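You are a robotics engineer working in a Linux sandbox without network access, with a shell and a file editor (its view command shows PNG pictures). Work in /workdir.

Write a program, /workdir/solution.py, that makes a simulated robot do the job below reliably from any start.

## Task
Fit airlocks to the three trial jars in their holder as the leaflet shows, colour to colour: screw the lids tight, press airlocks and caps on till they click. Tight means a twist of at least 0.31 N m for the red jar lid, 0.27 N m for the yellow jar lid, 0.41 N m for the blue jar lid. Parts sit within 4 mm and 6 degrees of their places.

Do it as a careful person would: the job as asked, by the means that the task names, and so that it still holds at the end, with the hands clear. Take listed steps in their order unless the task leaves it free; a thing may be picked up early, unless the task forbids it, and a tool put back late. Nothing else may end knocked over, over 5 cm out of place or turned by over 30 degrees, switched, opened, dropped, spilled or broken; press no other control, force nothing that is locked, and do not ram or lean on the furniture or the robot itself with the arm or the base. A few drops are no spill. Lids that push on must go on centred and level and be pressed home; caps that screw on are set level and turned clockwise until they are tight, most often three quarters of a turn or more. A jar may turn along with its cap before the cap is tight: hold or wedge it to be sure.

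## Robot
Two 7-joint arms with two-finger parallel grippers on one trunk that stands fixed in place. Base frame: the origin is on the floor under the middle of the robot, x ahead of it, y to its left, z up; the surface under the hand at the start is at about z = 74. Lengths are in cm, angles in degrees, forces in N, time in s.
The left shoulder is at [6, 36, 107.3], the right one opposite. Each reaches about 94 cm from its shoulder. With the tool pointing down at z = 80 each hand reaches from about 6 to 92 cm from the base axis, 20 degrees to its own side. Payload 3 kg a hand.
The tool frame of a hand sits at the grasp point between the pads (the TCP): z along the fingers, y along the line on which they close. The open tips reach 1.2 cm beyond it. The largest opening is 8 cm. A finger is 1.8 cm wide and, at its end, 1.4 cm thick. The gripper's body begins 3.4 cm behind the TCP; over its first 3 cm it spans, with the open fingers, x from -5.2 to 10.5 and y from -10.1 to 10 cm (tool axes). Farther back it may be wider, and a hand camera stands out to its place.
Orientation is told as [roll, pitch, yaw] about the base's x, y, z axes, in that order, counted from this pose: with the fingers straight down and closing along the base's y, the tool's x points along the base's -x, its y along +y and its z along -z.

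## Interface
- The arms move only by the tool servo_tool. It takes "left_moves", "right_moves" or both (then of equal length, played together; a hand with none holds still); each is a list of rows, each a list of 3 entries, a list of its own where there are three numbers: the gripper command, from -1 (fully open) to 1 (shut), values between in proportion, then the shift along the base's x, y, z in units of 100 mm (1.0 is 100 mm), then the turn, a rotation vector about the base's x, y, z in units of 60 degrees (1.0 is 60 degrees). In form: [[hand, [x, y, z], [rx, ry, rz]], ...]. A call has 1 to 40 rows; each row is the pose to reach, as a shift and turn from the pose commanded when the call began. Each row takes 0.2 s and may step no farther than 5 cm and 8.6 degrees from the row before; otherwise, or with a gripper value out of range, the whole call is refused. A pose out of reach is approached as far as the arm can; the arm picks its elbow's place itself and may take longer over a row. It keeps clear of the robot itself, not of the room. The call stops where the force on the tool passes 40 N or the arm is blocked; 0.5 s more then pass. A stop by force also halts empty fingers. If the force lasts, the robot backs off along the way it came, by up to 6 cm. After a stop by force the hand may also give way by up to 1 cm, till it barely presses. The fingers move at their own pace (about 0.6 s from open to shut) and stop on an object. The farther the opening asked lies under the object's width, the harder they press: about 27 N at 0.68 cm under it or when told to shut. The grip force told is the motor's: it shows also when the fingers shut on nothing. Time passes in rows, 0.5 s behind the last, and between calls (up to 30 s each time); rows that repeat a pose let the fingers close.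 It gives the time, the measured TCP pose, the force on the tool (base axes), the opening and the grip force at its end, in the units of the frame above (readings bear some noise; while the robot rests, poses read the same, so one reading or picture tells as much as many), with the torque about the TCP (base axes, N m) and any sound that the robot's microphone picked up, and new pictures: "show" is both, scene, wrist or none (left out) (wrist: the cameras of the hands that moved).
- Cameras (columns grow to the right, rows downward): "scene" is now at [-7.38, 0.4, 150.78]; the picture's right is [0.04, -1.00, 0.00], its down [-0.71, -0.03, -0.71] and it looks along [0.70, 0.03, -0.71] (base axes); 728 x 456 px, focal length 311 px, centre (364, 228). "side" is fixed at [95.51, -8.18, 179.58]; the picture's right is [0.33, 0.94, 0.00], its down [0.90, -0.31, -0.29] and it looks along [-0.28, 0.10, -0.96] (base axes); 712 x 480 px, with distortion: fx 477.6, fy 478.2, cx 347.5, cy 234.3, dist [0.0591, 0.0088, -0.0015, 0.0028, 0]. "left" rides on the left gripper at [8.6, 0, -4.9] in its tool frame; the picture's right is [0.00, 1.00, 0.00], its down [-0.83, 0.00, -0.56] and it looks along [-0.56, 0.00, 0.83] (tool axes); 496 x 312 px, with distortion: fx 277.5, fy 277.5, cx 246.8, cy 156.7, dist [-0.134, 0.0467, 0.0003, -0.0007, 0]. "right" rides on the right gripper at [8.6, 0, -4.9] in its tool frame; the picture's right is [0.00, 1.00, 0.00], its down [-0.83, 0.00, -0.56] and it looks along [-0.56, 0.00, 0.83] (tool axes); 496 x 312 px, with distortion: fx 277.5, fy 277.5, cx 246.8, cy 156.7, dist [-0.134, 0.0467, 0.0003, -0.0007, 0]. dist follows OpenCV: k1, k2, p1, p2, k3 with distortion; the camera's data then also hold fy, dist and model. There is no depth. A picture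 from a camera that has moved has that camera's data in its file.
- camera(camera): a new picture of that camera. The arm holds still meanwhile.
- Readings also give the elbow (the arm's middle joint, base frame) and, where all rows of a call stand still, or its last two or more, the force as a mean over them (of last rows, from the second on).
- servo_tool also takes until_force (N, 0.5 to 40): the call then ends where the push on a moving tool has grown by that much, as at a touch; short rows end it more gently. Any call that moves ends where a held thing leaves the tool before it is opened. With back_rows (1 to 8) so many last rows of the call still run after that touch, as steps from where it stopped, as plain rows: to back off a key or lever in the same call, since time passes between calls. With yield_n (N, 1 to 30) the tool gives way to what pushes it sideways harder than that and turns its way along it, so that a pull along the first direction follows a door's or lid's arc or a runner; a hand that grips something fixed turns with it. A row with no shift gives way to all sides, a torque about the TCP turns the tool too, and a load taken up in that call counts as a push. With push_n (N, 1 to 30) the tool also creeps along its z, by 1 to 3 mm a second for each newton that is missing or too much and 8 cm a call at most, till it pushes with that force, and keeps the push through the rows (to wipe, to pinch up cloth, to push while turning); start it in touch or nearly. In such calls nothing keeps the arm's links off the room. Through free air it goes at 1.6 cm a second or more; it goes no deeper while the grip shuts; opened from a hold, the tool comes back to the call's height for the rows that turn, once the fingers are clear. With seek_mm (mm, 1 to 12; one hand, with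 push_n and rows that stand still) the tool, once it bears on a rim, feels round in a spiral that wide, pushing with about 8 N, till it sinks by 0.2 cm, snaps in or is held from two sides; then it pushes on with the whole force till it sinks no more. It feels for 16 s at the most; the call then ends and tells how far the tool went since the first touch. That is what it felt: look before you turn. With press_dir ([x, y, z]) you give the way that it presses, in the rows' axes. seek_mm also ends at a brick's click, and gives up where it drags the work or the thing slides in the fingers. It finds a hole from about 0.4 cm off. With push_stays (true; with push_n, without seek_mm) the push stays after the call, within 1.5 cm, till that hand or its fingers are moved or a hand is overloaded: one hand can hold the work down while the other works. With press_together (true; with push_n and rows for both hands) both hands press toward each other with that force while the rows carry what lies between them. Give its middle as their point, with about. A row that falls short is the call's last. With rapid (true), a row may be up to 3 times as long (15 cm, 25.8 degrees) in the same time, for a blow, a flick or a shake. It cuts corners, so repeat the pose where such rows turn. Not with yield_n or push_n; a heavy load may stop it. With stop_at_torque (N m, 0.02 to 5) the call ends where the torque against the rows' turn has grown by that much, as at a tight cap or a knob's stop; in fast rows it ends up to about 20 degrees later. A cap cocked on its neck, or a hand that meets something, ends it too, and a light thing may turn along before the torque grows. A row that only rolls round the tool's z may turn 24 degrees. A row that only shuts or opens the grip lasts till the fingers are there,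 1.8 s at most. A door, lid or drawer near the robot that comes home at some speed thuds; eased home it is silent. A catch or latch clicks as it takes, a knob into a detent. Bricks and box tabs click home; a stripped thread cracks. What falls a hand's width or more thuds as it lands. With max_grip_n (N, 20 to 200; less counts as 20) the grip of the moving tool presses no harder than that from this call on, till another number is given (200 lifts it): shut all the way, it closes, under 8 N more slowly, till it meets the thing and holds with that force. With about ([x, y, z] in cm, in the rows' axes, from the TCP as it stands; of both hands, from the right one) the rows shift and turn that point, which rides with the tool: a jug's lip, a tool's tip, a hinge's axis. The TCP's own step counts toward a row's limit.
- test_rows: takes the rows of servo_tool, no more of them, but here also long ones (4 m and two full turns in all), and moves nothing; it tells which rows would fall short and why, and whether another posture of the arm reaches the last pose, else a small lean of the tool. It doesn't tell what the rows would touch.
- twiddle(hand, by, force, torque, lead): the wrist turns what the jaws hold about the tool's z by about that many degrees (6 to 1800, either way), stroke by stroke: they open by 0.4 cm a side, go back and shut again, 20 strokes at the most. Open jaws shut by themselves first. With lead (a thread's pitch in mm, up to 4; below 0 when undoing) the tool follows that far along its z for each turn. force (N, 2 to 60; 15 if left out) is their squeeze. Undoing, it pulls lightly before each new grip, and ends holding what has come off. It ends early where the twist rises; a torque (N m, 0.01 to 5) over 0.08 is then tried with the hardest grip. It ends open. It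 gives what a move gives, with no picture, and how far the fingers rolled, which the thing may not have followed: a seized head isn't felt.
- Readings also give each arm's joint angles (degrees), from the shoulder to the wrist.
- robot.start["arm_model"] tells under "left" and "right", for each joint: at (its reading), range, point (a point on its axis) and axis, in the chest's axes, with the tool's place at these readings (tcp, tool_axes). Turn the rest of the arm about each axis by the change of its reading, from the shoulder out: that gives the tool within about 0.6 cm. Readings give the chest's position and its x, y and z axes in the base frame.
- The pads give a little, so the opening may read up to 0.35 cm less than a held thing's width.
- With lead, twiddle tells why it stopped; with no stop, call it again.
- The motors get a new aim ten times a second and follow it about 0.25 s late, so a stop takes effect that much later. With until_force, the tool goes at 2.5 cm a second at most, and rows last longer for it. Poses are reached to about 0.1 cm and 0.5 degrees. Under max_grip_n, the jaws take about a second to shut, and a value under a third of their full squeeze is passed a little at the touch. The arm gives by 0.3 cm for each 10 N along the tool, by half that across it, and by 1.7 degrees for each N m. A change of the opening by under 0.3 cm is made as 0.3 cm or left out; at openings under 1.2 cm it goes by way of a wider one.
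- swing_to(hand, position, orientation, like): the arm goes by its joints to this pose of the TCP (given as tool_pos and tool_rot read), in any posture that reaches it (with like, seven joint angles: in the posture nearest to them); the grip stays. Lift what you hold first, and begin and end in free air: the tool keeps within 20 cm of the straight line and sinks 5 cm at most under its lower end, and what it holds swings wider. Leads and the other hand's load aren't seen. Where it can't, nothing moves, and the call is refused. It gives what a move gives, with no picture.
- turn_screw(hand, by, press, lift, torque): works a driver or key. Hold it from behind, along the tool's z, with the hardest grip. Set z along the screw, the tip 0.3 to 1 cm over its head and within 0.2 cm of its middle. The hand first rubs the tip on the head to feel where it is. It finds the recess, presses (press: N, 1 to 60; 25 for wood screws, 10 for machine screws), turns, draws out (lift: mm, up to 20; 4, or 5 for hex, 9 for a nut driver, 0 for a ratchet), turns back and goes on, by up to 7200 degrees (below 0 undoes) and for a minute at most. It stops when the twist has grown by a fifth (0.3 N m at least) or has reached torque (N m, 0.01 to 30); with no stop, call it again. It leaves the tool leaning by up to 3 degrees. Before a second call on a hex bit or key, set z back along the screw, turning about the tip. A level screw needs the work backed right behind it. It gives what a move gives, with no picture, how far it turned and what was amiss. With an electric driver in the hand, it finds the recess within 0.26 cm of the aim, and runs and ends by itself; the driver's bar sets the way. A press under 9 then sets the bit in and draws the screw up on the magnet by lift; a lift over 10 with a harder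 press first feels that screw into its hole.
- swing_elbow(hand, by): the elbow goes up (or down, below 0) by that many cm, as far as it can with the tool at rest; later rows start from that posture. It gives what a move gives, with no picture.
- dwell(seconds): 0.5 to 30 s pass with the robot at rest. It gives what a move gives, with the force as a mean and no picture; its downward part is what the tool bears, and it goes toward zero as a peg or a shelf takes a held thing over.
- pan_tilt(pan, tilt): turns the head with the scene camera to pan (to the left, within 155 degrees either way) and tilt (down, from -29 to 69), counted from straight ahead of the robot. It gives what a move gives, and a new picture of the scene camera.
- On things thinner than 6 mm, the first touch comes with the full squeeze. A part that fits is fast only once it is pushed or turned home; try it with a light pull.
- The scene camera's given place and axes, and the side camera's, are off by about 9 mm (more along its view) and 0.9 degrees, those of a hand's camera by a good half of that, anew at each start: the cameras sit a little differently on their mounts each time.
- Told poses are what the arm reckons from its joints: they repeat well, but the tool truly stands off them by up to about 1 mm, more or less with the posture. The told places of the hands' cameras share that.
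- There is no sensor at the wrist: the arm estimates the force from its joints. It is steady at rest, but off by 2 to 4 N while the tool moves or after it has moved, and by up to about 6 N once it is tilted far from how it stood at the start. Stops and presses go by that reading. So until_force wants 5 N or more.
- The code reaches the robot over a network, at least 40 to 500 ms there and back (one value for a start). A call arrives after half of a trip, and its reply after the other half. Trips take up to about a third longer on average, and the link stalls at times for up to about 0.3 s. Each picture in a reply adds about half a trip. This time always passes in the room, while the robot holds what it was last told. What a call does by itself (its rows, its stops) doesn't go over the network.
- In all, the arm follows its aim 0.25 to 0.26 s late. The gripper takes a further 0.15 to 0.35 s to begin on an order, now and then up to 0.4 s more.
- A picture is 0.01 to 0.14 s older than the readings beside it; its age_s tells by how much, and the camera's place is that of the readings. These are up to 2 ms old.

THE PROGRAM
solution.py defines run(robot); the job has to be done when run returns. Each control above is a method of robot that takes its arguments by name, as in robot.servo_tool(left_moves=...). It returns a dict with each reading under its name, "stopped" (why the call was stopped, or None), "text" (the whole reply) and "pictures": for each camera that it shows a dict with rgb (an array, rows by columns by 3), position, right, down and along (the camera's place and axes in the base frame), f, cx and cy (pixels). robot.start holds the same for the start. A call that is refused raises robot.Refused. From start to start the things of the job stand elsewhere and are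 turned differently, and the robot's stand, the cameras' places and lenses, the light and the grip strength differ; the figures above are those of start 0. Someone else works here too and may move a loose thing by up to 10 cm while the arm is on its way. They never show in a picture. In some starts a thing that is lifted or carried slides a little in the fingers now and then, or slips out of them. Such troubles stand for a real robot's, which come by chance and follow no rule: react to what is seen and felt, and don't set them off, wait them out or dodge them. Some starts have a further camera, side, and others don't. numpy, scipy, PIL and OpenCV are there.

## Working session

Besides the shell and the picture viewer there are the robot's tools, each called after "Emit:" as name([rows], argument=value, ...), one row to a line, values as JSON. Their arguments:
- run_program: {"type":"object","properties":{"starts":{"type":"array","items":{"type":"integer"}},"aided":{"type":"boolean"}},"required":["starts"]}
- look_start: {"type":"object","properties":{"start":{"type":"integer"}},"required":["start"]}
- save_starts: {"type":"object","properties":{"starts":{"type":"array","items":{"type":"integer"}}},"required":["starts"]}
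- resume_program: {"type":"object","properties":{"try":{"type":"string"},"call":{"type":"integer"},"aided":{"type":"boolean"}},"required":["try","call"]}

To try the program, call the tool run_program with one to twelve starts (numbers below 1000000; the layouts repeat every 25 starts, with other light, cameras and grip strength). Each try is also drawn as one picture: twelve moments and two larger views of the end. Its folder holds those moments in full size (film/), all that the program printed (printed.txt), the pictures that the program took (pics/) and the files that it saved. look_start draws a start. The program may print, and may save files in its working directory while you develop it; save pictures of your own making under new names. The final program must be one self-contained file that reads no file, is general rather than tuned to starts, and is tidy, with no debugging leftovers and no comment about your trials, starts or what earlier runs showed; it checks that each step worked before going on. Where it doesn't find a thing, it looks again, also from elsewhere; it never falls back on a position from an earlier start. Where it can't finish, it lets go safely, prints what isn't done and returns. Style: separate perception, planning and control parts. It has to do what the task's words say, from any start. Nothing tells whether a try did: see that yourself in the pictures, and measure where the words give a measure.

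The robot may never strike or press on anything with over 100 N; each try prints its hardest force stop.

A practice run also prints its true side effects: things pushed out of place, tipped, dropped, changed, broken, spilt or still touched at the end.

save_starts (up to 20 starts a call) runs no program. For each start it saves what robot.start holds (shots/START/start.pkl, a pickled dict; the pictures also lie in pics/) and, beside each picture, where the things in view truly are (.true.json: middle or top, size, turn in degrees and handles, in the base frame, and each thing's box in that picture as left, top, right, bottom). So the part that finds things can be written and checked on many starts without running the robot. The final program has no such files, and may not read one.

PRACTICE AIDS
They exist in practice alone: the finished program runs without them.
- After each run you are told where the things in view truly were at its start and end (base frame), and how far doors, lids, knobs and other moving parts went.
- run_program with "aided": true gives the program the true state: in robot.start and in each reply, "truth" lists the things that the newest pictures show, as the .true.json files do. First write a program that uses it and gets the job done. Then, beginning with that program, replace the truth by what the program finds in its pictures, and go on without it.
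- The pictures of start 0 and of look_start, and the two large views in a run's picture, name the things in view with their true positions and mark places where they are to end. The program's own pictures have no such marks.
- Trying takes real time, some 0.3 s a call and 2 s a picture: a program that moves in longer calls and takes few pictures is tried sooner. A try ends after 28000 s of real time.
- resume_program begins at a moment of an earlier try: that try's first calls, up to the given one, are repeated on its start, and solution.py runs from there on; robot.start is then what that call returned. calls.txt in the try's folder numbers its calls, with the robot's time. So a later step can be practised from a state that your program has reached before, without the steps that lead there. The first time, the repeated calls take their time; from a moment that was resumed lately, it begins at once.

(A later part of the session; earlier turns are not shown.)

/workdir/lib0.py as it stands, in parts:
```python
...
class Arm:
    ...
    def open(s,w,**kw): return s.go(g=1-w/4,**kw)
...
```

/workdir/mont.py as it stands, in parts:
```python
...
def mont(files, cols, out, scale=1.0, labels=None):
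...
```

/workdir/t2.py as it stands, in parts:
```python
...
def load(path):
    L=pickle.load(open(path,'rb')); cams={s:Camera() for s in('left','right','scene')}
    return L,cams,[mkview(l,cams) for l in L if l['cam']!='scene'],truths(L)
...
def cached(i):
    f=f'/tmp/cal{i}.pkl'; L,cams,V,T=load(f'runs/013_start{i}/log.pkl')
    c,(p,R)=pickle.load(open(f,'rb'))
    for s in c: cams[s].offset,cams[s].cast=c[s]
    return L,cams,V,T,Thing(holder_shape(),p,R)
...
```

```bash
cd /workdir && cat src/0_base.py src/1_kit.py
```

```text
"""Fits lids, airlocks, floats and caps to three trial jars in their holder.

Lengths are in cm, angles in degrees unless said otherwise, all in the robot's base frame.
The file runs from geometry and the kit's shapes over perception, planning and control to the job.
"""
import warnings
from copy import copy
from dataclasses import dataclass, field, replace
from functools import cache, cached_property
from itertools import product

import cv2
import numpy as np
from scipy.optimize import least_squares
from scipy.spatial import cKDTree
from scipy.spatial.transform import Rotation as Rot

# ======================================================================== geometry

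X, Y, UP = np.eye(3)
TOOL_DOWN = np.diag([-1.0, 1.0, -1.0])
HALF_ROLL = np.diag([-1.0, -1.0, 1.0])


def unit(v):
    v = np.asarray(v, float)
    return v / np.linalg.norm(v, axis=-1, keepdims=True)


def orthonormal(m):
    u, _, vt = np.linalg.svd(m)
    return u @ vt


def turn(axis, degrees):
    """Rotation matrices about an axis."""
    return Rot.from_rotvec(np.multiply.outer(np.radians(degrees), axis)).as_matrix()


def angle_between(a, b):
    return np.degrees(np.arccos(np.clip(np.sum(a * b, -1), -1, 1)))


def frame_along(axis):
    """Axes whose z is the given direction."""
    x = unit(np.cross(Y if abs(axis[1]) < 0.9 else X, axis))
    return np.column_stack([x, np.cross(axis, x), axis])


def tool_axes(heading, lean=0.0):
    """A tool that points down, its fingers leaning toward the heading, its camera behind them."""
    return turn(UP, heading) @ turn(Y, -lean) @ TOOL_DOWN


def directions(count, lowest=-1.0):
    """Evenly spread unit vectors, from straight up down to the given z."""
    k = np.arange(count)
    z = np.linspace(1, lowest, count)
    return np.column_stack([np.sqrt(1 - z * z) * np.cos(2.4 * k), np.sqrt(1 - z * z) * np.sin(2.4 * k), z])


def grid(*ranges):
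    return np.stack(np.meshgrid(*ranges, indexing="ij"), -1).reshape(-1, len(ranges))


def corners(low, high):
    return grid(*zip(low, high)).astype(float)


def circles(profile, count=48):
    """Points on the circles (height, radius) round the z axis."""
    a = np.arange(count) * 2 * np.pi / count
    return np.concatenate([np.column_stack([r * np.cos(a), r * np.sin(a), np.full(count, t)]) for t, r in profile])


def ramp(value, low, high):
    return np.clip((value - low) / (high - low), 0, 1)


# ======================================================================== shapes

@dataclass(eq=False)
class Shape:
    """Points on a thing's edges. Each is part of its outline when one of its two faces is seen."""
    point: np.ndarray
    tangent: np.ndarray
    faces: np.ndarray
    outward: np.ndarray
    tone: np.ndarray  # how the thing looks inside that edge

    def __add__(self, other):
        return Shape(*(np.concatenate([a, b]) for a, b in zip(vars(self).values(), vars(other).values())))

    def __getitem__(self, index):
        return Shape(*(values[index] for values in vars(self).values()))

    def moved(self, shift):
        return replace(self, point=self.point + shift)

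    def outline(self, centre, rots, eye):
        """For each of the rotations: its index, the outline's points, their normals and tones."""
        rays = ((eye - centre) @ rots)[:, None] - self.point
        seen = np.einsum("mnk,nfk->mnf", rays, self.faces) > 0
        which, k = np.nonzero(seen[..., 0] != seen[..., 1])
        normal = unit(np.cross(self.tangent[k], rays[which, k]))
        normal *= np.where(np.sum(normal * self.outward[k], 1) < 0, -1, 1)[:, None]
        points, normal = np.einsum("nij,snj->sni", rots[which], np.stack([self.point[k], normal]))
        return which, points + centre, normal, self.tone[k]


def lathe(tone, profile, step=0.4, solid=True):
    """A convex round body from its profile of (height, radius); a sleeve where it isn't solid."""
    def spin(pair, a):
        return np.column_stack([pair[1] * np.cos(a), pair[1] * np.sin(a), np.full(len(a), pair[0])])

    profile = np.array(profile, float)
    slopes = np.diff(profile, axis=0)
    normals = np.vstack([[-solid, 0], unit(slopes[:, ::-1] * [-1, 1]), [solid, 0]])
    pieces = []
    for k, circle in enumerate(profile):
        a = np.linspace(0, 2 * np.pi, max(6, int(2 * np.pi * circle[1] / step)), endpoint=False)
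        out = normals[k] + normals[k + 1] if solid else (2 * bool(k) - 1, 0)
        pieces.append((spin(circle, a), spin((0, 1), a + np.pi / 2),
                       np.stack([spin(normals[k], a), spin(normals[k + 1], a)], 1), spin(out, a)))
    a, half = np.arange(32) * np.pi / 16, np.pi / 32
    for start, slope, normal in zip(profile, slopes, normals[1:]):
        count = int(np.hypot(*slope) / step)
        pieces += [(spin(start + slope * (j + 0.5) / count, a), spin(unit(slope), a),
                    np.stack([spin(normal, a - half), spin(normal, a + half)], 1), spin(normal, a))
                   for j in range(count)]
    point, *rest = map(np.concatenate, zip(*pieces))
    return Shape(point, *rest, np.full(len(point), tone, "U6"))


def block(tone, size, step=1.0):
    """A box about its middle."""
    pieces = []
    for along, first, second in product(range(3), (-1, 1), (-1, 1)):
        tangent, a, b = np.roll(np.eye(3), -along, 0) * [[1], [first], [second]]
        count = int(size[along] / step)
        pieces += [(((k + 0.5) / count - 0.5) * size * tangent + (a + b) * size / 2, tangent, (a, b), a + b)
                   for k in range(count)]
    return Shape(*map(np.array, zip(*pieces)), np.full(len(pieces), tone, "U6"))


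@dataclass(eq=False)
class Thing:
    shape: Shape
    centre: np.ndarray
    rot: np.ndarray
    rating: float = 0.0

    def world(self, points):
        return points @ self.rot.T + self.centre

    def local(self, points):
        return (points - self.centre) @ self.rot


# ======================================================================== the kit

COLOURS = ("red", "yellow", "blue")
TIGHT = {"red": 0.31, "yellow": 0.27, "blue": 0.41}  # N m
TABLE = 74.0
MAT_SIZE = np.array([25.5, 64.0, 1.0])
HOLDER_SIZE = np.array([10.4, 29.0, 3.6])
RACK_SIZE = np.array([3.0, 14.0, 2.4])
LEAFLET_SIZE = np.array([0.2, 36.0, 27.5])
LEAFLET_LEAN = 20.0
HOLE_RADIUS, HOLE_DEPTH = 2.94, 2.6
HOLES = {c: np.array([0.7, y, 1.8]) for c, y in zip(COLOURS, (9.5, 0.0, -9.5))}  # in the holder's frame


def holder_shape():
    dots = (lathe(c, ((0, 0.9), (0.01, 0.9))).moved(hole - 4.4 * X) for c, hole in HOLES.items())
    return sum(dots, block("wood", HOLDER_SIZE))


@dataclass(frozen=True, eq=False)
class Kind:
    """A round part. Profiles are (height over its middle, radius), as it stands when fitted."""
    name: str
    profile: tuple
    marks: tuple  # what shows of it: (tone, or None for its colour; profile; whether solid)
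    anchor: float = 0.0  # the height at which its colour is centred

    @cache
    def shape(self, colour, step=0.4):
        first, *rest = (lathe(tone or colour, profile, step, solid) for tone, profile, solid in self.marks)
        return sum(rest, first)

    @property
    def half(self):
        return self.profile[-1][0]

    def radius(self, height):
        return np.interp(height, *np.transpose(self.profile))

    def reach_down(self, axis_z):
        """How far its lowest point lies under its middle, by the z of its axis."""
        height, radius = np.transpose(self.profile)
        axis_z = np.asarray(axis_z)[..., None]
        return np.max(radius * np.sqrt(np.clip(1 - axis_z ** 2, 0, 1)) - height * axis_z, -1)


JAR = Kind("jar", ((-5.4, 2.5), (-5.1, 2.8), (3.0, 2.8), (4.0, 2.35), (5.4, 2.35)),
           ((None, ((-1.1, 2.8), (1.65, 2.8)), False),), 0.3)
LID = Kind("lid", ((-0.95, 2.75), (0.65, 2.75), (0.66, 0.95), (0.95, 0.95)),
           ((None, ((-0.95, 2.75), (0.65, 2.75)), True), ("black", ((0.65, 0.95), (0.95, 0.95)), True)))
AIRLOCK = Kind("airlock", ((-3.9, 0.45), (-2.1, 0.45), (-1.7, 1.65), (3.9, 1.65)),
               ((None, ((-3.9, 0.45), (-2.1, 0.45)), True), (None, ((-2.1, 0.6), (-1.7, 1.65), (-1.5, 1.65)), True),
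                ("milky", ((-1.5, 1.65), (3.9, 1.65)), True)), -1.9)
FLOAT = Kind("float", ((-1.65, 1.05), (1.65, 1.05)), ((None, ((-1.65, 1.05), (1.65, 1.05)), True),))
CAP = Kind("cap", ((-0.6, 1.95), (0.6, 1.95)), ((None, ((-0.6, 1.95), (0.6, 1.95)), True),))


@dataclass(eq=False)
class Part(Thing):
    kind: Kind = None
    colour: str = None

    @classmethod
    def at(cls, kind, colour, centre, axis):
        return cls(kind.shape(colour), np.array(centre, float), frame_along(unit(axis)), 0.0, kind, colour)

    @property
    def axis(self):
        return self.rot[:, 2]

    def along(self, height):
        return self.centre + height * self.axis

    def flipped(self):
        """End for end, with its colour in the same place."""
        return replace(self, centre=self.along(2 * self.kind.anchor), rot=self.rot * [1, -1, -1])

    def __str__(self):
        return f"{self.colour} {self.kind.name}"


# ======================================================================== the hand

# Boxes (low corner, high corner) in the tool frame; a finger's y counts from its pad.
FINGER = np.array([[[-0.9, 0, 0.3], [0.9, 1.6, 1.2]], [[-0.9, 0, -0.9], [0.9, 2.0, 0.3]],
                   [[-1.1, 0, -3.4], [1.1, 2.6, -0.9]]])
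PALM = np.array([[[-2.2, -10.1, -7.0], [2.2, 10.1, -3.4]], [[-3.2, -10.3, -14.5], [3.2, 10.3, -7.0]],
                 [[-5.3, -1.8, -7.6], [-2.2, 1.8, -4.0]], [[7.8, -1.5, -7.8], [11.1, 1.5, -4.2]],
                 [[2.2, -0.8, -8.2], [8.0, 0.8, -6.0]], [[-4.6, -4.6, -20.0], [4.6, 4.6, -10.5]]])
LENS, SIGHT = np.array([8.6, 0, -4.9]), unit([-0.56, 0, 0.83])


def finger_boxes(opening):
    one = FINGER + opening / 2 * Y
    return np.concatenate([one, np.sort(one * [1, -1, 1], axis=1)])


def pad_shape(opening):
    """The tip and the back of each black pad, on the side that faces the camera."""
    tips = [((0.88, side * (opening / 2 + y), 0.93), Y, UP) for side in (-1, 1) for y in np.linspace(0.25, 0.7, 6)]
    backs = [((0.88, side * (opening / 2 + 0.92), z), UP, side * Y) for side in (-1, 1) for z in np.linspace(0, 0.7, 6)]
    point, tangent, outward = map(np.array, zip(*tips, *backs))
    return Shape(point, tangent, np.tile([X, 0 * X], (len(point), 1, 1)), outward, np.full(len(point), "black"))
```

```bash
cd /workdir && cat src/2_view.py src/3_fit.py src/4_see.py
```

```text
# ======================================================================== perception: pictures

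@dataclass
class Camera:
    """What a camera is found to differ by from its told data."""
    offset: np.ndarray = field(default_factory=lambda: np.zeros(6))  # shift and turn (radians), own axes
    cast: np.ndarray = field(default_factory=lambda: np.zeros(2))


class View:
    """One picture, with the geometry and the colour tones of its pixels."""

    def __init__(self, picture, camera, tool=None, opening=0.0):
        self.rgb, self.camera, self.tool, self.opening = picture["rgb"], camera, tool, opening
        self.told_position = np.array(picture["position"], float)
        self.told_axes = orthonormal(np.array([picture["right"], picture["down"], picture["along"]]).T)
        self.focal = np.array([picture["f"], picture.get("fy", picture["f"])], float)
        self.middle = np.array([picture["cx"], picture["cy"]]) - 0.5
        self.dist = np.array(picture.get("dist", np.zeros(5)), float)
        self.smooth = cv2.GaussianBlur(self.rgb, (0, 0), 0.7)

    @property
    def position(self):
        return self.told_position + self.told_axes @ self.camera.offset[:3]

    @property
    def axes(self):
        return self.told_axes @ Rot.from_rotvec(self.camera.offset[3:]).as_matrix()

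    def from_tool(self):
        """The same picture in the frame of the tool that carries its camera."""
        view, (position, rot) = copy(self), self.tool
        view.told_position, view.told_axes = (self.told_position - position) @ rot, rot.T @ self.told_axes
        return view

    def depth(self, points):
        return (points - self.position) @ self.axes[:, 2]

    def project(self, points):
        local = (points - self.position) @ self.axes
        x, y = np.moveaxis(np.clip(local[..., :2] / np.maximum(local[..., 2:], 1e-3), -3, 3), -1, 0)
        k1, k2, p1, p2, k3 = self.dist
        r = x * x + y * y
        bend = 1 + r * (k1 + r * (k2 + r * k3))
        return self.middle + self.focal * np.stack([x * bend + 2 * p1 * x * y + p2 * (r + 2 * x * x),
                                                    y * bend + 2 * p2 * x * y + p1 * (r + 2 * y * y)], -1)

    def on_level(self, pixels, z):
        """Where the rays through the pixels meet a height."""
        flat = ((np.array(pixels, float) - self.middle) / self.focal).reshape(-1, 1, 2)
        flat = cv2.undistortPointsIter(flat, np.eye(3), self.dist, None, None, (3, 20, 1e-8)).reshape(-1, 2)
        rays = np.column_stack([flat, np.ones(len(flat))]) @ self.axes.T
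        return self.position + rays * ((z - self.position[2]) / np.minimum(rays[:, 2], -1e-3))[:, None]

    def shows(self, points):
        return self.sample(self.clear, self.project(points)) > 0.5

    def mask(self, hulls):
        """The pixels that the convex hulls of some point sets cover."""
        image = np.zeros(self.rgb.shape[:2], np.uint8)
        for points in hulls:
            if self.depth(points).min() > 0.5:
                cv2.fillConvexPoly(image, cv2.convexHull(np.int32(self.project(points) + 0.5)), 255)
        return image

    @cached_property
    def clear(self):
        """The pixels that the hand's own fingers leave free."""
        boxes = finger_boxes(self.opening) if self.tool else ()
        image = 255 - self.mask(corners(*box) @ self.tool[1].T + self.tool[0] for box in boxes)
        image[[0, -1]] = image[:, [0, -1]] = 0
        return cv2.erode(image, np.ones((5, 5), np.uint8))

    @staticmethod
    def sample(image, pixels):
        """Values of a byte image at any array of pixels, from 0 to 1."""
        flat = np.float32(pixels).reshape(-1, 2)
        rows = np.resize(flat, (len(flat) // 1000 + 1, min(len(flat), 1000), 2)) if len(flat) else np.zeros((1, 1, 2), "f")
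        values = cv2.remap(image, rows, None, cv2.INTER_LINEAR).reshape(-1, *image.shape[2:])[:len(flat)]
        return values.reshape(*pixels.shape[:-1], *image.shape[2:]) / np.float32(255)

    def chroma(self):
        """Log red over green, log blue over green, and log brightness."""
        red, green, blue = cv2.split(np.log(cv2.GaussianBlur(np.float32(self.rgb), (0, 0), 1.0) + 4))
        return red - green - self.camera.cast[0], blue - green - self.camera.cast[1], (red + green + blue) / 3

    @cached_property
    def tones(self):
        """How much each pixel looks like each tone."""
        u, v, light = self.chroma()
        grey = ramp(np.hypot(u, v + 0.04), 0.3, 0.14)
        light = light - np.log(np.clip(np.percentile(self.smooth[::4, ::4, 1], 70), 80, 140))
        tones = {
            "red": ramp(u - np.abs(v), 0.1, 0.6),
            "yellow": ramp(-v - 2.2 * np.abs(u), 0.12, 0.55),
            "blue": ramp(v - 0.6 * np.abs(u), 0.06, 0.22),
            "wood": ramp(u, 0.1, 0.2) * ramp(-v - u, -0.05, 0.1) * ramp(-v - 2.2 * u, 0.45, 0.2),
            "warm": ramp(u - v, 0.2, 0.32),
            "white": grey * ramp(light, -0.3, 0.45),
            "milky": grey * ramp(light, -0.65, -0.1),
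            "mat": grey * ramp(light, 0.0, -0.3),
            "black": ramp(light, -0.4, -1.3) * ramp(np.hypot(u, v), 0.9, 0.5),
        }
        return {name: np.uint8(255 * value) for name, value in tones.items()}


# ======================================================================== perception: fitting shapes

@dataclass
class Match:
    """A thing's outline in one view, and where the picture's edges lie from it."""
    point: np.ndarray
    normal: np.ndarray
    offset: np.ndarray
    weight: np.ndarray
    pixel: np.ndarray  # cm to a pixel


def match_edges(thing, view, reach):
    _, point, normal, tone = thing.shape.outline(thing.centre, thing.rot[None], view.position)
    shown = view.shows(point)
    if shown.sum() < 6:
        return None
    point, normal, tone = point[shown], normal[shown], tone[shown]
    pixel = view.depth(point) / view.focal[0]
    span = int(np.clip(2 * reach / pixel.mean(), 4, 120))
    steps = np.arange(-span - 4, span + 5) / 2
    start = view.project(point)
    at = start[:, None] + (view.project(point + normal * pixel[:, None]) - start)[:, None] * steps[:, None]
    rgb, inside = view.sample(view.smooth, at), np.zeros(at.shape[:2])
    for name in set(tone):
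        inside[tone == name] = view.sample(view.tones[name], at[tone == name])
    change = np.linalg.norm(rgb[:, 5:-3] - rgb[:, 3:-5], axis=2)
    gate = np.clip(inside[:, :-8] - inside[:, 8:], 0, 1) * view.sample(view.clear, at[:, 4:-4])
    rows, steps = np.arange(len(point)), steps[4:-4]
    best = np.argmax((change * np.sqrt(gate) * np.exp(-2 * (steps / span) ** 2))[:, 1:-1], 1) + 1
    for _ in range(2):
        best = np.clip(best + np.argmax([change[rows, best + k] for k in (-1, 0, 1)], 0) - 1, 1, len(steps) - 2)
    before, peak, after = (change[rows, best + k] for k in (-1, 0, 1))
    shift = np.clip(0.25 * (after - before) / np.maximum(2 * peak - before - after, 1e-6), -0.5, 0.5)
    weight = ramp(gate[rows, best], 0.04, 0.25) * ramp(peak, 0.008, 0.03)
    return Match(point, normal, (steps[best] + shift) * pixel, weight, pixel)


def belief(shift=5.0, tilt=30.0, axes=np.eye(3)):
    """How firmly a pose is held, from its doubt along and about the given axes."""
    firm = 1 / np.r_[np.broadcast_to(shift, 3), np.radians(np.broadcast_to(tilt, 3))]
    return firm[:, None] * np.kron(np.eye(2), axes.T)


def fit(items, reaches, cameras=()):
    """Moves things, and cameras on their mounts, till the outlines lie on the pictures' edges.

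    Each item is (thing, the views of it, the belief in its present pose).
    """
    things = [thing for thing, _, _ in items]
    starts = [(thing.centre, thing.rot) for thing in things]
    size = 6 * (len(things) + len(cameras))
    slot = {id(item): slice(6 * k, 6 * k + 6) for k, item in enumerate([*things, *cameras])}
    for reach in reaches:
        held, drift = np.zeros((size, size)), np.zeros(size)
        for (thing, _, firm), (centre, rot) in zip(items, starts):
            at = slot[id(thing)]
            held[at, at] = firm
            drift[at] = np.r_[thing.centre - centre, Rot.from_matrix(thing.rot @ rot.T).as_rotvec()]
        for camera in cameras:
            at = slot[id(camera)]
            held[at, at], drift[at] = belief(0.5, 0.5), camera.offset
        rows, offsets, weights, scales = [], [], [], []
        for thing, view in ((thing, view) for thing, views, _ in items for view in views):
            edges = match_edges(thing, view, reach)
            if edges is None:
                continue
            row = np.zeros((len(edges.point), size))
            row[:, slot[id(thing)]] = np.c_[edges.normal, np.cross(edges.point - thing.centre, edges.normal)]
            if id(view.camera) in slot:
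                lever = np.cross(edges.point - view.position, edges.normal)
                row[:, slot[id(view.camera)]] = -np.c_[edges.normal @ view.axes, lever @ view.axes]
            doubt = 0.03 + 0.6 * edges.pixel
            rows.append(row)
            offsets.append(edges.offset)
            weights.append(edges.weight * min(1, 30 / len(row)) / doubt ** 2)
            scales.append(np.maximum(doubt, reach / 4))
        if not rows:
            return
        rows, offsets, weights, scales = map(np.concatenate, (rows, offsets, weights, scales))
        step = np.zeros(size)
        for loose in (4, 2, 1, 1):
            robust = weights / (1 + ((offsets - rows @ step) / (loose * scales)) ** 2) ** 2
            step = np.linalg.solve((rows.T * robust) @ rows + held.T @ held,
                                   rows.T @ (robust * offsets) - held.T @ held @ drift)
        for thing in things:
            move = step[slot[id(thing)]]
            thing.centre, thing.rot = thing.centre + move[:3], Rot.from_rotvec(move[3:]).as_matrix() @ thing.rot
        for camera in cameras:
            camera.offset = camera.offset + step[slot[id(camera)]]


def rate(thing, views):
    """The share of a thing's outline that lies on edges, in the views that show it best."""
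    shares, counts = [], []
    for view in views:
        edges = match_edges(thing, view, 0.25)
        if edges is not None:
            near = np.exp(-0.5 * (edges.offset / (0.07 + 0.6 * edges.pixel)) ** 2)
            shares.append(np.mean(edges.weight * near))
            counts.append(len(near))
    if not shares:
        return 0.0
    weight = np.array(counts) * (0.2 + np.array(shares))
    return float(np.average(shares, weights=weight) * weight.sum() / (weight.sum() + 3))


def vote(views, tone, points, window=0.0):
    """How much the surroundings of the points have a tone, over the views that show them; and their number."""
    total, count = np.zeros(len(points)), np.zeros(len(points))
    for view in views:
        pixels = view.project(points)
        shown = view.sample(view.clear, pixels) > 0.5
        if shown.any():
            size = int(window * view.focal[0] / np.median(view.depth(points[shown]))) | 1
            total += shown * view.sample(cv2.blur(view.tones[tone] & view.clear, (size, size)), pixels)
            count += shown
    return total / (count + 0.3), count


def peaks(points, values, least, apart, count):
    """The points with the highest values, no two of them close together."""
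    found, values = [], values.copy()
    while len(found) < count and len(values) and values.max() > least:
        found.append(points[values.argmax()])
        values[np.linalg.norm(points - found[-1], axis=1) < apart] = -np.inf
    return found


def contrast(shape, rots, centres, views, gap):
    """For each centre and rotation, how much more of its tone lies just inside the outline than outside."""
    middle = centres.mean(0)
    total, count = np.zeros((len(centres), len(rots))), np.full(len(rots), 8.0)
    for view in views:
        which, point, normal, tone = shape.outline(middle, rots, view.position)
        shown = view.shows(point)
        shifts = np.float32(view.project(centres) - view.project(middle))[:, None]
        count += np.bincount(which[shown], minlength=len(rots))
        for name in set(tone[shown]):
            use = shown & (tone == name)
            inside, outside = (view.sample(view.tones[name], shifts + np.float32(view.project(point[use] + side * normal[use])))
                               for side in (-gap, gap))
            present, first = np.unique(which[use], return_index=True)
            total[:, present] += np.add.reduceat(inside - outside, first, axis=1)
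    return total / count


# ======================================================================== perception: finding things

LEVEL = dict(shift=(5, 5, 0.002), tilt=(0.01, 0.01, 20))


def upright_rots(low, high, step):
    return turn(UP, np.arange(low, high + 1e-6, step))


def best_pose(shape, rots, centres, views, gap):
    scores = contrast(shape, rots, centres, views, gap)
    k, m = np.unravel_index(scores.argmax(), scores.shape)
    return Thing(shape, centres[k], rots[m], scores[k, m])


def find_fixture(views, tone, size, height, area, rots, window):
    """A box that stands on the table with its middle at a height, somewhere in an area."""
    shape, coarse = block(tone, size), block(tone, size, min(max(size) / 12, 2.0))
    points = np.c_[area, np.full(len(area), height)]
    around = grid(np.arange(-5, 5.1), np.arange(-5, 5.1), [0])
    found = []
    for seed in peaks(points, vote(views, tone, points, window)[0], 0.25, 7, 6):
        thing = best_pose(coarse, rots, seed + around, views, 1.0)
        thing.shape = shape
        fit([(thing, views, belief(**LEVEL))], (3, 2, 1, 0.5, 0.3))
        thing.rating = rate(thing, views)
        found.append(thing)
    return max(found, key=lambda thing: thing.rating, default=None)


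def measure_cast(camera, views, holder):
    """Sets a camera's colour cast from the grey mat round the holder."""
    points = holder.world(grid([-8.0, 7.5], np.arange(-14, 15, 1.0), [-HOLDER_SIZE[2] / 2]))
    samples = []
    for view in views:
        columns, rows = np.int32(view.project(points[view.shows(points)])).T
        samples.append(np.stack(view.chroma()[:2], -1)[rows, columns])
        vars(view).pop("tones", None)
    camera.cast = camera.cast + np.clip(np.median(np.concatenate(samples), 0), -0.25, 0.25)


def calibrate(holder, views):
    """Finds the holder's exact pose and how the hands' cameras sit, from the holder and the fingers."""
    cameras = list({id(view.camera): view.camera for view in views}.values())
    for camera in cameras:
        measure_cast(camera, [view for view in views if view.camera is camera], holder)
    fit([(holder, views, belief(**LEVEL))], (4, 2))
    close = [view.from_tool() for view in views]
    for view in close:
        view.clear = np.full_like(view.rgb[..., 0], 255)
    shape = holder_shape()
    holder.shape = shape[shape.point[:, 2] > HOLDER_SIZE[2] / 2 - 0.01]
    pads = Thing(pad_shape(views[0].opening), np.zeros(3), np.eye(3))
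    fit([(holder, views, belief(**LEVEL))], (1.5, 1, 0.6, 0.4), cameras)
    fit([(holder, views, belief(**LEVEL)), (pads, close, belief(1e-4, 1e-3))], (0.35, 0.25, 0.2), cameras)
    for view in views:
        vars(view).pop("clear", None)
    holder.rating = rate(holder, views)
    return pads, close
```

```bash
cd /workdir && cat kin.py kt.py lib0.py devlib.py t2.py t1.py tr.py mont.py
```

```text
class Kinematics:
    """Forward and inverse kinematics of one arm, for many poses at once."""

    def __init__(self, start, side):
        model = start["arm_model"][side]
        chest = np.array(start["chest position"], float)
        axes = np.array(start["chest axes"], float).T
        self.zero = np.radians(model["at"])
        self.low, self.high = np.radians(model["range"]).T
        self.points = np.array(model["point"]) @ axes.T + chest
        self.axes = unit(np.array(model["axis"]) @ axes.T)
        self.tcp = axes @ model["tcp"] + chest
        self.tool = orthonormal(axes @ np.array(model["tool_axes"]).T)
        self.cross = [np.cross(np.eye(3), a) for a in self.axes]

    def forward(self, q):
        """TCP, tool axes, and each joint's point and axis for joint angles q (n x 7)."""
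        turn = np.atleast_2d(q) - self.zero
        rot = np.tile(np.eye(3), (len(turn), 1, 1))
        shift = np.zeros((len(turn), 3))
        points, axes = [], []
        for k, (point, axis, cross) in enumerate(zip(self.points, self.axes, self.cross)):
            points.append(rot @ point + shift)
            axes.append(rot @ axis)
            angle = turn[:, k, None, None]
            rot = rot @ (np.eye(3) + np.sin(angle) * cross + (1 - np.cos(angle)) * (cross @ cross))
            shift = points[-1] - rot @ point
        return rot @ self.tcp + shift, rot @ self.tool, np.stack(points, 1), np.stack(axes, 1)

    def margin(self, q):
        """Degrees left to the nearest joint stop."""
        return np.degrees(np.minimum(q - self.low, self.high - q).min(-1))

    def strain(self, q):
        """How awkward a posture is: joints near their stops, the elbow swung far out."""
        room = np.degrees(np.minimum(q - self.low, self.high - q))
        return (np.clip(1 - room / 35, 0, None) ** 2).sum(-1) + 0.12 * q[..., 2] ** 2

    def track(self, q, pos, rot, steps=30, relax=True):
        """Joint angles near q that reach the poses, and whether they do."""
        q = np.array(q, float)
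        for step in range(steps + 1):
            tcp, tool, points, axes = self.forward(q)
            error = np.c_[(pos - tcp) / 30, Rot.from_matrix(rot @ tool.transpose(0, 2, 1)).as_rotvec()]
            if step == steps:
                break
            jac = np.concatenate([np.cross(axes, tcp[:, None] - points) / 30, axes], 2)
            inverse = jac @ np.linalg.inv(jac.transpose(0, 2, 1) @ jac + 2e-3 * np.eye(6))
            move = (inverse @ error[..., None])[..., 0]
            if relax and step < steps - 5:
                zone = np.radians(35)
                ease = np.clip(1 - (q - self.low) / zone, 0, None) - np.clip(1 - (self.high - q) / zone, 0, None)
                ease[:, 2] -= 0.08 * q[:, 2]
                move += 0.6 * (ease - (inverse @ (jac.transpose(0, 2, 1) @ ease[..., None]))[..., 0])
            move *= np.minimum(1, 0.5 / (np.abs(move).max(1, keepdims=True) + 1e-9))
            q = np.clip(q + move, self.low + 0.02, self.high - 0.02)
        return q, (np.linalg.norm(error[:, :3], axis=1) < 0.005) & (np.linalg.norm(error[:, 3:], axis=1) < 0.01)

    def solve(self, pos, rot):
        """The easiest posture for each pose, and its strain (infinite where out of reach)."""
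        pos, rot = np.reshape(pos, (-1, 3)), np.reshape(rot, (-1, 3, 3))
        seeds = np.radians([[20, 30, 0, 95, 0, 55, roll] for roll in (-160, -45, 70)])
        n = len(pos)
        q, reached = self.track(np.repeat(seeds, n, 0), np.tile(pos, (3, 1)), np.tile(rot, (3, 1, 1)))
        strain = np.where(reached, self.strain(q), np.inf).reshape(3, n)
        best = strain.argmin(0)
        return q.reshape(3, n, 7)[best, np.arange(n)], strain[best, np.arange(n)]
from lib0 import *
def unit(v): v=np.asarray(v,float); return v/np.linalg.norm(v,axis=-1,keepdims=True)
def orthonormal(m): u,_,vt=np.linalg.svd(m); return u@vt
exec(open('kin.py').read())
st=pickle.load(open('shots/0/start.pkl','rb'))
K={s:Kinematics(st,s) for s in('left','right')}
import numpy as np, cv2, pickle
np.set_printoptions(suppress=True,linewidth=200)
from scipy.spatial.transform import Rotation as Rot
R0=np.diag([-1.,1.,-1.])
def rotm(rpy): return Rot.from_euler('xyz',rpy,degrees=True).as_matrix()@R0
def rpy(R): return Rot.from_matrix(R@R0).as_euler('xyz',degrees=True)
class Arm:
    def __init__(s,robot,side):
        s.r=robot; s.side=side; s.g=-1; s.upd(robot.start); s.cp=s.p.copy(); s.cR=s.R.copy()
    def upd(s,o):
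        s.o=o; k=s.side+'_'
        s.p=np.array(o[k+'tool_pos'],float); s.R=rotm(o[k+'tool_rot']); s.w=o[k+'grip_width']; s.f=np.array(o[k+'wrist_force']); s.q=o[k+'joint angles']; s.m=np.array(o[k+'moment'])
    def rows(s,p,R,g,step=4.5,ang=8,hold=0):
        d=np.array(p,float)-s.cp; rv=Rot.from_matrix(R@s.cR.T).as_rotvec(degrees=True)
        n=int(max(1,np.ceil(np.linalg.norm(d)/step),np.ceil(np.linalg.norm(rv)/ang)))
        return [[g,list(d*t/10),list(rv*t/60)] for t in list(np.arange(1,n+1)/n)+[1]*hold]
    def go(s,p=None,R=None,g=None,step=4.5,ang=8,hold=0,**kw):
        if p is None: p=s.cp
        if R is None: R=s.cR
        if g is not None: s.g=g
        rows=s.rows(p,R,s.g,step,ang,hold)
        o=s.r.servo_tool(**{s.side+'_moves':rows},**kw)
        s.upd(o)
        if o['stopped'] or np.linalg.norm(s.p-p)>1.0 or 'push_n' in kw:
            s.cp=s.p.copy(); s.cR=s.R.copy()
        else: s.cp=np.array(p,float); s.cR=R
        s.say(o)
        return o
    def say(s,o):
        s.upd(o)
        if s.verbose:
            ex={k[:30]:str(v)[:s.cut] for k,v in o.items() if not k.startswith(('left','right','chest','head','stopped in')) and k not in('text','truth','pictures','time_s') and v}
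            print(s.side[0],o['time_s'],s.p,np.round(rpy(s.R),1),'w',s.w,o[s.side+'_grip_force'],'f',s.f,'m',s.m,ex or '',*[tt(o,n) for n in s.watch])
    def sync(s,o): s.say(o); s.cp=s.p.copy(); s.cR=s.R.copy()
    cut=90; verbose=True; watch=()
    def open(s,w,**kw): return s.go(g=1-w/4,**kw)
def save(name,pic):
    cv2.imwrite(name+'.png',pic['rgb'][:,:,::-1])
def pose(az,tilt,flip=False):
    "tool leaning so that the fingers point toward azimuth az by tilt; camera behind/below unless flip"
    R=Rot.from_euler('z',az,degrees=True).as_matrix()@rotm([0,-tilt,0])
    return R@np.diag([-1.,-1,1]) if flip else R
def lookpose(target,dist,R):
    al=R@np.array([-0.5622,0,0.827]); return np.array(target)-al*dist-R@np.array([8.6,0,-4.9])
LOG=[]
def keep(o,cam,tag=''):
    LOG.append(dict(cam=cam,tag=tag,pic=o['pictures'][cam],o={k:v for k,v in o.items() if k not in('pictures','text')}))
def dump(): pickle.dump(LOG,open('log.pkl','wb'))

def th(o,n):
    return [t for t in o.get('truth',[]) if t['name']==n]
def tt(o,n):
    return ' '.join(f"| {n.split()[-1]} {t['centre']} y{t['yaw']:.0f} t{t['tilt']}" for t in th(o,n))

def Rz(a): return Rot.from_euler('z',a,degrees=True).as_matrix()
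import glob,pickle,sys,os
src=''.join(open(f).read() for f in sorted(glob.glob('/workdir/src/*.py')))
open('/tmp/all.py','w').write(src)
exec(compile(src,'/tmp/all.py','exec'))
np.set_printoptions(suppress=True,linewidth=200,precision=2)
from mont import mont
def truths(L):
    T={}
    for l in L:
        for t in l['o'].get('truth',[]):
            n=t['name']
            if 'float' in n:
                n=next((k for k in T if 'float' in k and np.linalg.norm(np.subtract(T[k]['centre'],t['centre']))<1.5),n+str(len(T)))
            T[n]=t
    return T
from devlib import *
import time
def mkview(l,cams):
    o=l['o']; s=l['cam']; R=Rot.from_euler('xyz',o[s+'_tool_rot'],degrees=True).as_matrix()@TOOL_DOWN
    v=View(l['pic'],cams[s],(np.array(o[s+'_tool_pos']),R),o[s+'_grip_width']); v.side=s; return v
def load(path):
    L=pickle.load(open(path,'rb')); cams={s:Camera() for s in('left','right','scene')}
    return L,cams,[mkview(l,cams) for l in L if l['cam']!='scene'],truths(L)
def overlay(v,things,S=2,col=(0,255,0)):
    im=cv2.resize(v.rgb[:,:,::-1],None,fx=S,fy=S,interpolation=cv2.INTER_CUBIC)
    for t in things:
        _,P,N,_=t.shape.outline(t.centre,t.rot[None],v.position)
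        for p in v.project(P[v.shows(P)]): cv2.circle(im,tuple(np.int32(((p+.5)*S-.5)*8)),6,col,-1,cv2.LINE_AA,3)
    return im
def resid(t,V,key,reach=.3):
    acc={}
    for v in V:
        e=match_edges(t,v,reach)
        if e is None: continue
        for p,n,o,w in zip(t.local(e.point),e.normal@t.rot,e.offset,e.weight):
            if w>.5: acc.setdefault(key(p,n),[]).append(o)
    return ' '.join(f'{k}:{np.median(a):.3f}~{np.std(a):.2f}({len(a)})' for k,a in sorted(acc.items()))
def cached(i):
    f=f'/tmp/cal{i}.pkl'; L,cams,V,T=load(f'runs/013_start{i}/log.pkl')
    c,(p,R)=pickle.load(open(f,'rb'))
    for s in c: cams[s].offset,cams[s].cast=c[s]
    return L,cams,V,T,Thing(holder_shape(),p,R)
if __name__=='__main__':
  for i in(0,1,2,3,5,20):
    L,cams,V,T=load(f'runs/013_start{i}/log.pkl'); t=time.time()
    sv=View(L[0]['pic'],cams['scene'])
    h=find_fixture([sv],'wood',HOLDER_SIZE,76.8,grid(np.arange(35,95,1.),np.arange(-45,45,1.)),upright_rots(-90,90,10),8)
    print(i,h.centre-T['jar holder']['centre'],round(h.rating,2),end=' ')
    pads,close=calibrate(h,V)
    print(h.centre-T['jar holder']['centre'],round(h.rating,2),[(c.offset[:3],np.degrees(c.offset[3:])) for c in list(cams.values())[:2]].__repr__().replace('array',''),round(time.time()-t,1))
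    print('    ',resid(h,V,lambda p,n:'dot' if abs(p[0])<5 and abs(p[1])<14 else 'x' if abs(p[0])>5.19 else 'y'),resid(pads,close,lambda p,n:'tip' if p[2]>.9 else 'back'))
    pickle.dump(({s:(c.offset,c.cast) for s,c in cams.items()},(h.centre,h.rot)),open(f'/tmp/cal{i}.pkl','wb'))
from t2 import *
L,cams,V,T,h=cached(1)
def orth(v,z):
    P=h.world(grid(np.arange(48,-14,-.125),np.arange(42,-42,-.125),[z-76.8])).reshape(496,672,3); return np.uint8(255*v.sample(v.rgb,v.project(P))), v.shows(P)
a=[orth(v,75) for v in V]; im=np.nanmedian([np.where(m[...,None],i,np.nan) for i,m in a],0); im=np.uint8(np.nan_to_num(im))[:,:,::-1].copy()
for x in range(-10,48,10): cv2.putText(im,str(x),(0,(48-x)*8),0,.4,(0,255,0)); im[(48-x)*8,::4]=(0,255,0)
for y in range(-40,42,10): cv2.putText(im,str(y),((42-y)*8,490),0,.4,(0,255,0)); im[::4,(42-y)*8]=(0,255,0)
mont([im,np.vstack([V[6].rgb[:,:,::-1],V[14].rgb[:184,:,::-1]])],2,'v/a.png',1.2)
import json,os
def truth(i):
    T={}
    for c in ['side','scene','left','right']:
        f=f'shots/{i}/pics/000_{c}.true.json'
        if os.path.exists(f):
            for t in json.load(open(f))['things']:
                T[(t['name'],tuple(t['centre']))]=t
    return [T[k] for k in sorted(T)]
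import sys, cv2, numpy as np
def mont(files, cols, out, scale=1.0, labels=None):
    ims=[cv2.imread(f) if isinstance(f,str) else f for f in files]
    ims=[i for i in ims if i is not None]
    if scale!=1: ims=[cv2.resize(i,None,fx=scale,fy=scale,interpolation=cv2.INTER_CUBIC if scale>1 else cv2.INTER_AREA) for i in ims]
    h=max(i.shape[0] for i in ims); w=max(i.shape[1] for i in ims)
    rows=(len(ims)+cols-1)//cols
    M=np.zeros((rows*h,cols*w,3),np.uint8)
    for k,i in enumerate(ims):
        r,c=divmod(k,cols); M[r*h:r*h+i.shape[0],c*w:c*w+i.shape[1]]=i
        if labels: cv2.putText(M,str(labels[k]),(c*w+4,r*h+16),0,0.55,(0,255,0),2)
    cv2.imwrite(out,M)
if __name__=='__main__':
    fs=sys.argv[4:]
    mont(fs,int(sys.argv[2]),sys.argv[1],float(sys.argv[3]),[f.split('/')[-1] for f in fs])
```

```bash
cd /workdir && cat ex1.py; python -c "
import json
d=json.load(open('shots/1/pics/000_scene.true.json')) if __import__('os').path.exists('shots/1/pics/000_scene.true.json') else None
print(type(d))
print(json.dumps(d)[:3000])
"; ls shots/1 shots/1/pics
```

```text
import time
def unit(v): v=np.asarray(v,float); return v/np.linalg.norm(v,axis=-1,keepdims=True)
def orthonormal(m): u,_,vt=np.linalg.svd(m); return u@vt
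def swing(A,k,p,R):
    q,st=k.solve(p,R); o=A.r.swing_to(hand=A.side,position=list(map(float,p)),orientation=list(rpy(R)),like=list(np.degrees(q[0]))); A.sync(o); A.cp=np.array(p,float); A.cR=R; return o
def turn(A,deg,step,**kw):
    n=int(np.ceil(abs(deg)/step)); rows=[[A.g,[0,0,0],[0,0,deg*(i+1)/n/60]] for i in range(n)]
    o=A.r.servo_tool(**{A.side+'_moves':rows},**kw); A.sync(o); return o
def run(robot):
    t0=time.time(); o=robot.start; st={"arm_model": {"left": {"at": [1.42, -0.82, -0.31, 127.69, -0.01, 53.14, 1.15], "range": [[-164.0, 164.0], [-99.0, 99.0], [-164.0, 164.0], [6.0, 174.0], [-164.0, 164.0], [-33.0, 179.0], [-209.0, 119.0]], "point": [[6.0, 36.0, 0.0], [6.0, 36.0, 0.0], [5.55, 36.01, 31.6], [13.79, 35.85, 31.71], [49.46, 35.15, 15.27], [49.46, 35.15, 15.27], [58.25, 34.98, 4.57]], "axis": [[0.0, 0.0, -1.0], [0.0249, 0.9997, 0.0], [0.0143, -0.0004, -0.9999], [0.0195, 0.9998, -0.0001], [-0.7998, 0.0157, 0.6], [0.0196, 0.9998, 0.0], [0.0002, 0.0, 1.0]], "slides": [False, False, False, False, False, False, False], "tcp": [58.25, 34.98, -5.43], "tool_axes": [[-1.0, -0.0004, 0.0002], [-0.0004, 1.0, 0.0], [-0.0002, 0.0, -1.0]]}, "right": {"at": [21.64, 0.49, 4.07, 125.25, -0.02, 54.27, 25.69], "range": [[-164.0, 164.0], [-99.0, 99.0], [-164.0, 164.0], [6.0, 174.0], [-164.0, 164.0], [-33.0, 179.0], [-209.0, 119.0]], "point": [[6.0, -36.0, 0.0], [6.0, -36.0, 0.0], [6.25, -35.9, 31.6], [13.68, -32.32, 31.53], [46.1, -16.69, 15.8], [46.1, -16.69, 15.8], [54.03, -12.87, 5.1]], "axis": [[0.0, 0.0, 1.0], [-0.3688, 0.9295, 0.0], [0.0079, 0.0031, 1.0], [-0.4339, 0.9009, 0.0006], [0.7312, 0.3526, -0.584], [-0.4342, 0.9008, 0.0003], [-0.0002, 0.0002, -1.0]], "slides": [False, False, False, False, False, False, False], "tcp": [54.03, -12.87, -4.9], "tool_axes": [[-1.0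, -0.0007, 0.0002], [-0.0007, 1.0, 0.0002], [-0.0002, 0.0002, -1.0]]}}, "chest position": [-0.0, 0.01, 107.29], "chest axes": [[1.0, 0.0004, 0.0], [-0.0004, 1.0, 0.0], [0.0, 0.0, 1.0]]}
    L=Arm(robot,'left'); R=Arm(robot,'right'); kl=Kinematics(st,'left'); kr=Kinematics(st,'right')
    L.verbose=R.verbose=False
    L.go(g=-1); R.go(g=-0.85); L.go(L.cp+[0,0,8]); R.go(R.cp+[-8,0,3]); swing(L,kl,[55,40,104],pose(0,0)); swing(R,kr,[55,-10,104],pose(0,0))
    R.watch=('red airlock',); R.cut=200
    def P(tag,o):
        print(tag,o['time_s'],R.p,R.f,R.w,{k:str(v)[:230] for k,v in o.items() if not k.startswith(('left','right','chest','head','stop')) and k not in('text','truth','pictures','time_s') and v},(o['stopped'] or '')[:150],*[tt(o,n) for n in R.watch])
    a=np.array([78,-19,79.3]); R.go(a+[0,0,12],g=-0.4); R.go(a+[0,0,2.6]); R.go(g=1); R.go(a+[0,0,19]); o=R.go([64.8,15.5,97],show='both'); keep(o,'right','held')
    lid=np.array(th(R.o,'red jar lid')[0]['centre']); off=R.p-np.array(th(R.o,'red airlock')[0]['centre'])
    top=lid+[0,0,0.95+3.9]+off
    Rl=pose(-90,65,True); p=lookpose([64.8,15.5,90],20,Rl); print(kl.solve(p,Rl)[1],p)
    for d in([0.5,0,0],[0,-0.75,0]):
        R.go(top+d+[0,0,0.3]); P('seek',R.go(push_n=9,seek_mm=8,hold=2)); R.go(R.p+[0,0,2.5])
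    R.go(top+[-0.3,0.2,0.3]); P('seek',R.go(push_n=24,seek_mm=6,hold=2))
    R.go(g=-0.4); R.go(top+[0,0,6])
    al=np.array(th(R.o,'red airlock')[0]['centre']); print(al)
    R.watch=('yellow airlock cap','red airlock'); Rc=pose(90,0)
    c=np.array([62.8,-12.4,75.6]); R.go([62.8,-12.4,100],Rc,g=-0.5); R.go(c+[0,0,4]); R.go(c+[0,0,0.9]); o=R.go(g=1,show='wrist'); keep(o,'right','held'); R.go(c+[0,0,24]); o=R.go(al+[0,0,7],show='wrist'); keep(o,'right','held'); P('cap',o)
    top=al+[0,0,3.9+0.6+0.9]
    for d in(0.45,0.3,0.2,0.1,0):
        R.go(top+[d,0,0.5]); o=R.go(top+[d,0,-2],until_force=5,step=0.3); o['stopped']=None; P(d,o)
    for f in(8,12,16,20): P(f,R.go(push_n=f,hold=4))
    R.go(g=-0.5); R.go(top+[0,0,4],show='wrist'); R.go(g=1); o=R.go(top+[0,0,-1],until_force=5); o['stopped']=None; P('touch',o); P('press',R.go(push_n=30,hold=6)); R.go(top+[0,0,6],show='wrist')
    print('wall',time.time()-t0); dump()
<class 'dict'>
{"time_s": 0.0, "things": [{"name": "red trial jar", "centre": [74.5, 22.1, 80.4], "size": [5.6, 5.6, 10.8], "yaw": -114.0, "tilt": 0, "foot_top_z": [75.0, 85.8], "box": [303, 215, 324, 251]}, {"name": "white float", "centre": [75.3, 12.9, 76.6], "size": [2.1, 2.1, 3.3], "yaw": 106.0, "tilt": 0, "foot_top_z": [75.0, 78.3], "box": [341, 237, 348, 249]}, {"name": "yellow trial jar", "centre": [91.9, 42.6, 76.8], "size": [5.6, 5.6, 10.8], "yaw": 90.0, "tilt": 90, "foot_top_z": [73.1, 80.6], "box": [252, 192, 275, 222]}, {"name": "white float", "centre": [71.1, -17.3, 76.6], "size": [2.1, 2.1, 3.3], "yaw": 119.0, "tilt": 0, "foot_top_z": [75.0, 78.3], "box": [441, 251, 450, 264]}, {"name": "blue trial jar", "centre": [77.5, 31.0, 80.4], "size": [5.6, 5.6, 10.8], "yaw": -90.0, "tilt": 0, "foot_top_z": [75.0, 85.8], "box": [276, 208, 298, 245]}, {"name":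 "white float", "centre": [69.2, -25.1, 75.0], "size": [2.1, 2.1, 3.3], "yaw": -178.0, "tilt": 90, "foot_top_z": [73.7, 76.3], "box": [465, 264, 479, 271]}, {"name": "red jar lid", "centre": [67.1, 45.4, 75.9], "size": [5.5, 5.5, 1.9], "yaw": -114.0, "tilt": 21, "foot_top_z": [73.7, 78.0], "box": [223, 251, 242, 268]}, {"name": "red airlock", "centre": [91.9, -17.7, 75.7], "size": [3.3, 3.3, 7.8], "yaw": 178.0, "tilt": 90, "foot_top_z": [73.5, 77.8], "box": [428, 211, 452, 222]}, {"name": "red airlock cap", "centre": [70.1, -8.0, 75.6], "size": [3.9, 3.9, 1.2], "yaw": -107.0, "tilt": 0, "foot_top_z": [75.0, 76.2], "box": [407, 255, 420, 267]}, {"name": "yellow jar lid", "centre": [68.5, 31.0, 75.9], "size": [5.5, 5.5, 1.9], "yaw": -90.0, "tilt": 0, "foot_top_z": [75.0, 76.9], "box": [272, 250, 291, 266]}, {"name": "yellow airlock", "centre": [77.1, -30.7, 75.7], "size": [3.3, 3.3, 7.8], "yaw": 88.0, "tilt": 90, "foot_top_z": [73.4, 77.9], "box": [481, 239, 495, 261]}, {"name": "yellow airlock cap", "centre": [51.6, 4.0, 74.6], "size": [3.9, 3.9, 1.2], "yaw": 162.0, "tilt": 0, "foot_top_z": [74.0, 75.2], "box": [361, 305, 376, 320]}, {"name": "blue jar lid", "centre": [57.3, 39.4, 75.9], "size": [5.5, 5.5, 1.9], "yaw": 174.0, "tilt": 0, "foot_top_z": [75.0, 76.9], "box": [231, 276, 252, 295]}, {"name": "blue airlock", "centre": [84.4, 15.1, 75.9], "size": [3.3, 3.3, 7.8], "yaw": -27.0, "tilt": 80, "foot_top_z": [73.2, 78.5], "box": [331, 220, 354, 233]}, {"name": "blue airlock cap", "centre": [62.9, -14.6, 75.6], "size": [3.9, 3.9, 1.2], "yaw": 83.0, "tilt": 0, "foot_top_z": [75.0, 76.2], "box": [431, 274, 445, 287]}, {"name": "straining cloth", "centre": [67.0, -40.1, 76.0], "corners": [[60.6, -31.3, 74.3], [62.1, -44.5, 74.1], [77.0, -45.9, 74.1], [72.8, -30.5, 74.1]],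 "top_z": 80.8, "own_corners": [[63.6, -34.5, 74.1], [62.1, -44.5, 74.1], [69.2, -48.0, 74.1], [72.8, -30.5, 74.1]], "lies_open": 0.29, "box": [488, 243, 556, 301]}]}
shots/1:
pics
start.pkl

shots/1/pics:
000_left.json
000_left.png
000_left.true.json
000_right.json
000_right.png
000_right.true.json
000_scene.json
000_scene.png
000_scene.true.json
000_side.json
000_side.png
000_side.true.json
```

View /workdir/start0/pics/000_scene.png

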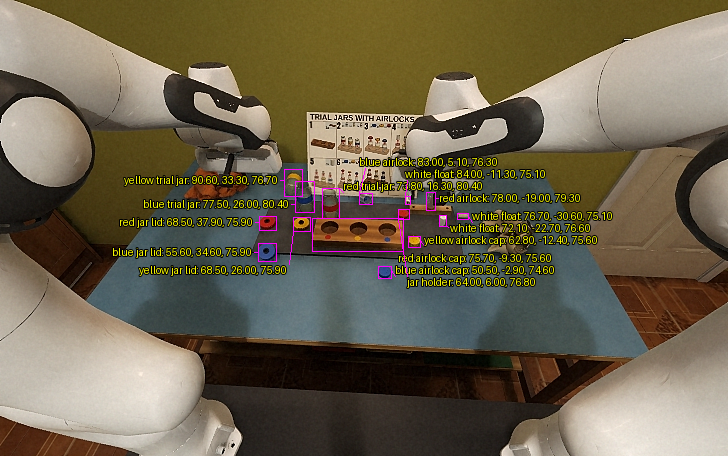

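```bash
cd /workdir && ls /tmp/cal*.pkl; cat > t1.py <<'E'
from t2 import *
L,cams,V,T,h=cached(3)
mont([V[k].rgb[:,:,::-1] for k in (2,5,6,7,8,11,14,15,16)],3,'v/a.png',1.0)
for k,t in T.items(): print(k,t['centre'],t.get('yaw'),t.get('tilt'),t.get('size'))
E
rm -f v/a.png; python t1.py
```

```text
/tmp/cal0.pkl
/tmp/cal1.pkl
/tmp/cal2.pkl
/tmp/cal20.pkl
/tmp/cal3.pkl
/tmp/cal5.pkl
red trial jar [70.8, 7.3, 80.4] -139.0 0 [5.6, 5.6, 10.8]
white float1 [67.2, -7.9, 76.6] 139.0 0 [2.1, 2.1, 3.3]
yellow trial jar [86.5, 38.8, 76.8] -86.0 90 [5.6, 5.6, 10.8]
white float3 [67.7, -16.7, 76.6] 39.0 0 [2.1, 2.1, 3.3]
blue trial jar [72.5, 23.1, 80.4] -33.0 0 [5.6, 5.6, 10.8]
white float5 [67.6, -25.1, 76.6] -157.0 0 [2.1, 2.1, 3.3]
red jar lid [63.5, 35.0, 75.9] -90.0 0 [5.5, 5.5, 1.9]
red airlock [76.4, -19.7, 76.6] 164.0 90 [3.3, 3.3, 7.8]
red airlock cap [74.5, -4.2, 75.6] -87.0 0 [3.9, 3.9, 1.2]
yellow jar lid [63.5, 26.0, 75.9] -90.0 0 [5.5, 5.5, 1.9]
yellow airlock [76.8, -35.1, 75.7] 80.0 90 [3.3, 3.3, 7.8]
yellow airlock cap [55.3, -28.9, 75.3] -107.0 23 [3.9, 3.9, 1.2]
blue jar lid [52.3, 33.9, 75.9] -49.0 0 [5.5, 5.5, 1.9]
blue airlock [80.1, -10.9, 75.6] 0.0 90 [3.3, 3.3, 7.8]
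blue airlock cap [49.5, 1.0, 75.1] -12.0 18 [3.9, 3.9, 1.2]
jar holder [59.0, 6.0, 76.8] -90.0 0 [29.0, 10.4, 3.6]
straining cloth [62.0, -45.1, 76.0] None None None
orange t-shirt [84.3, 63.0, 77.0] None None None
```

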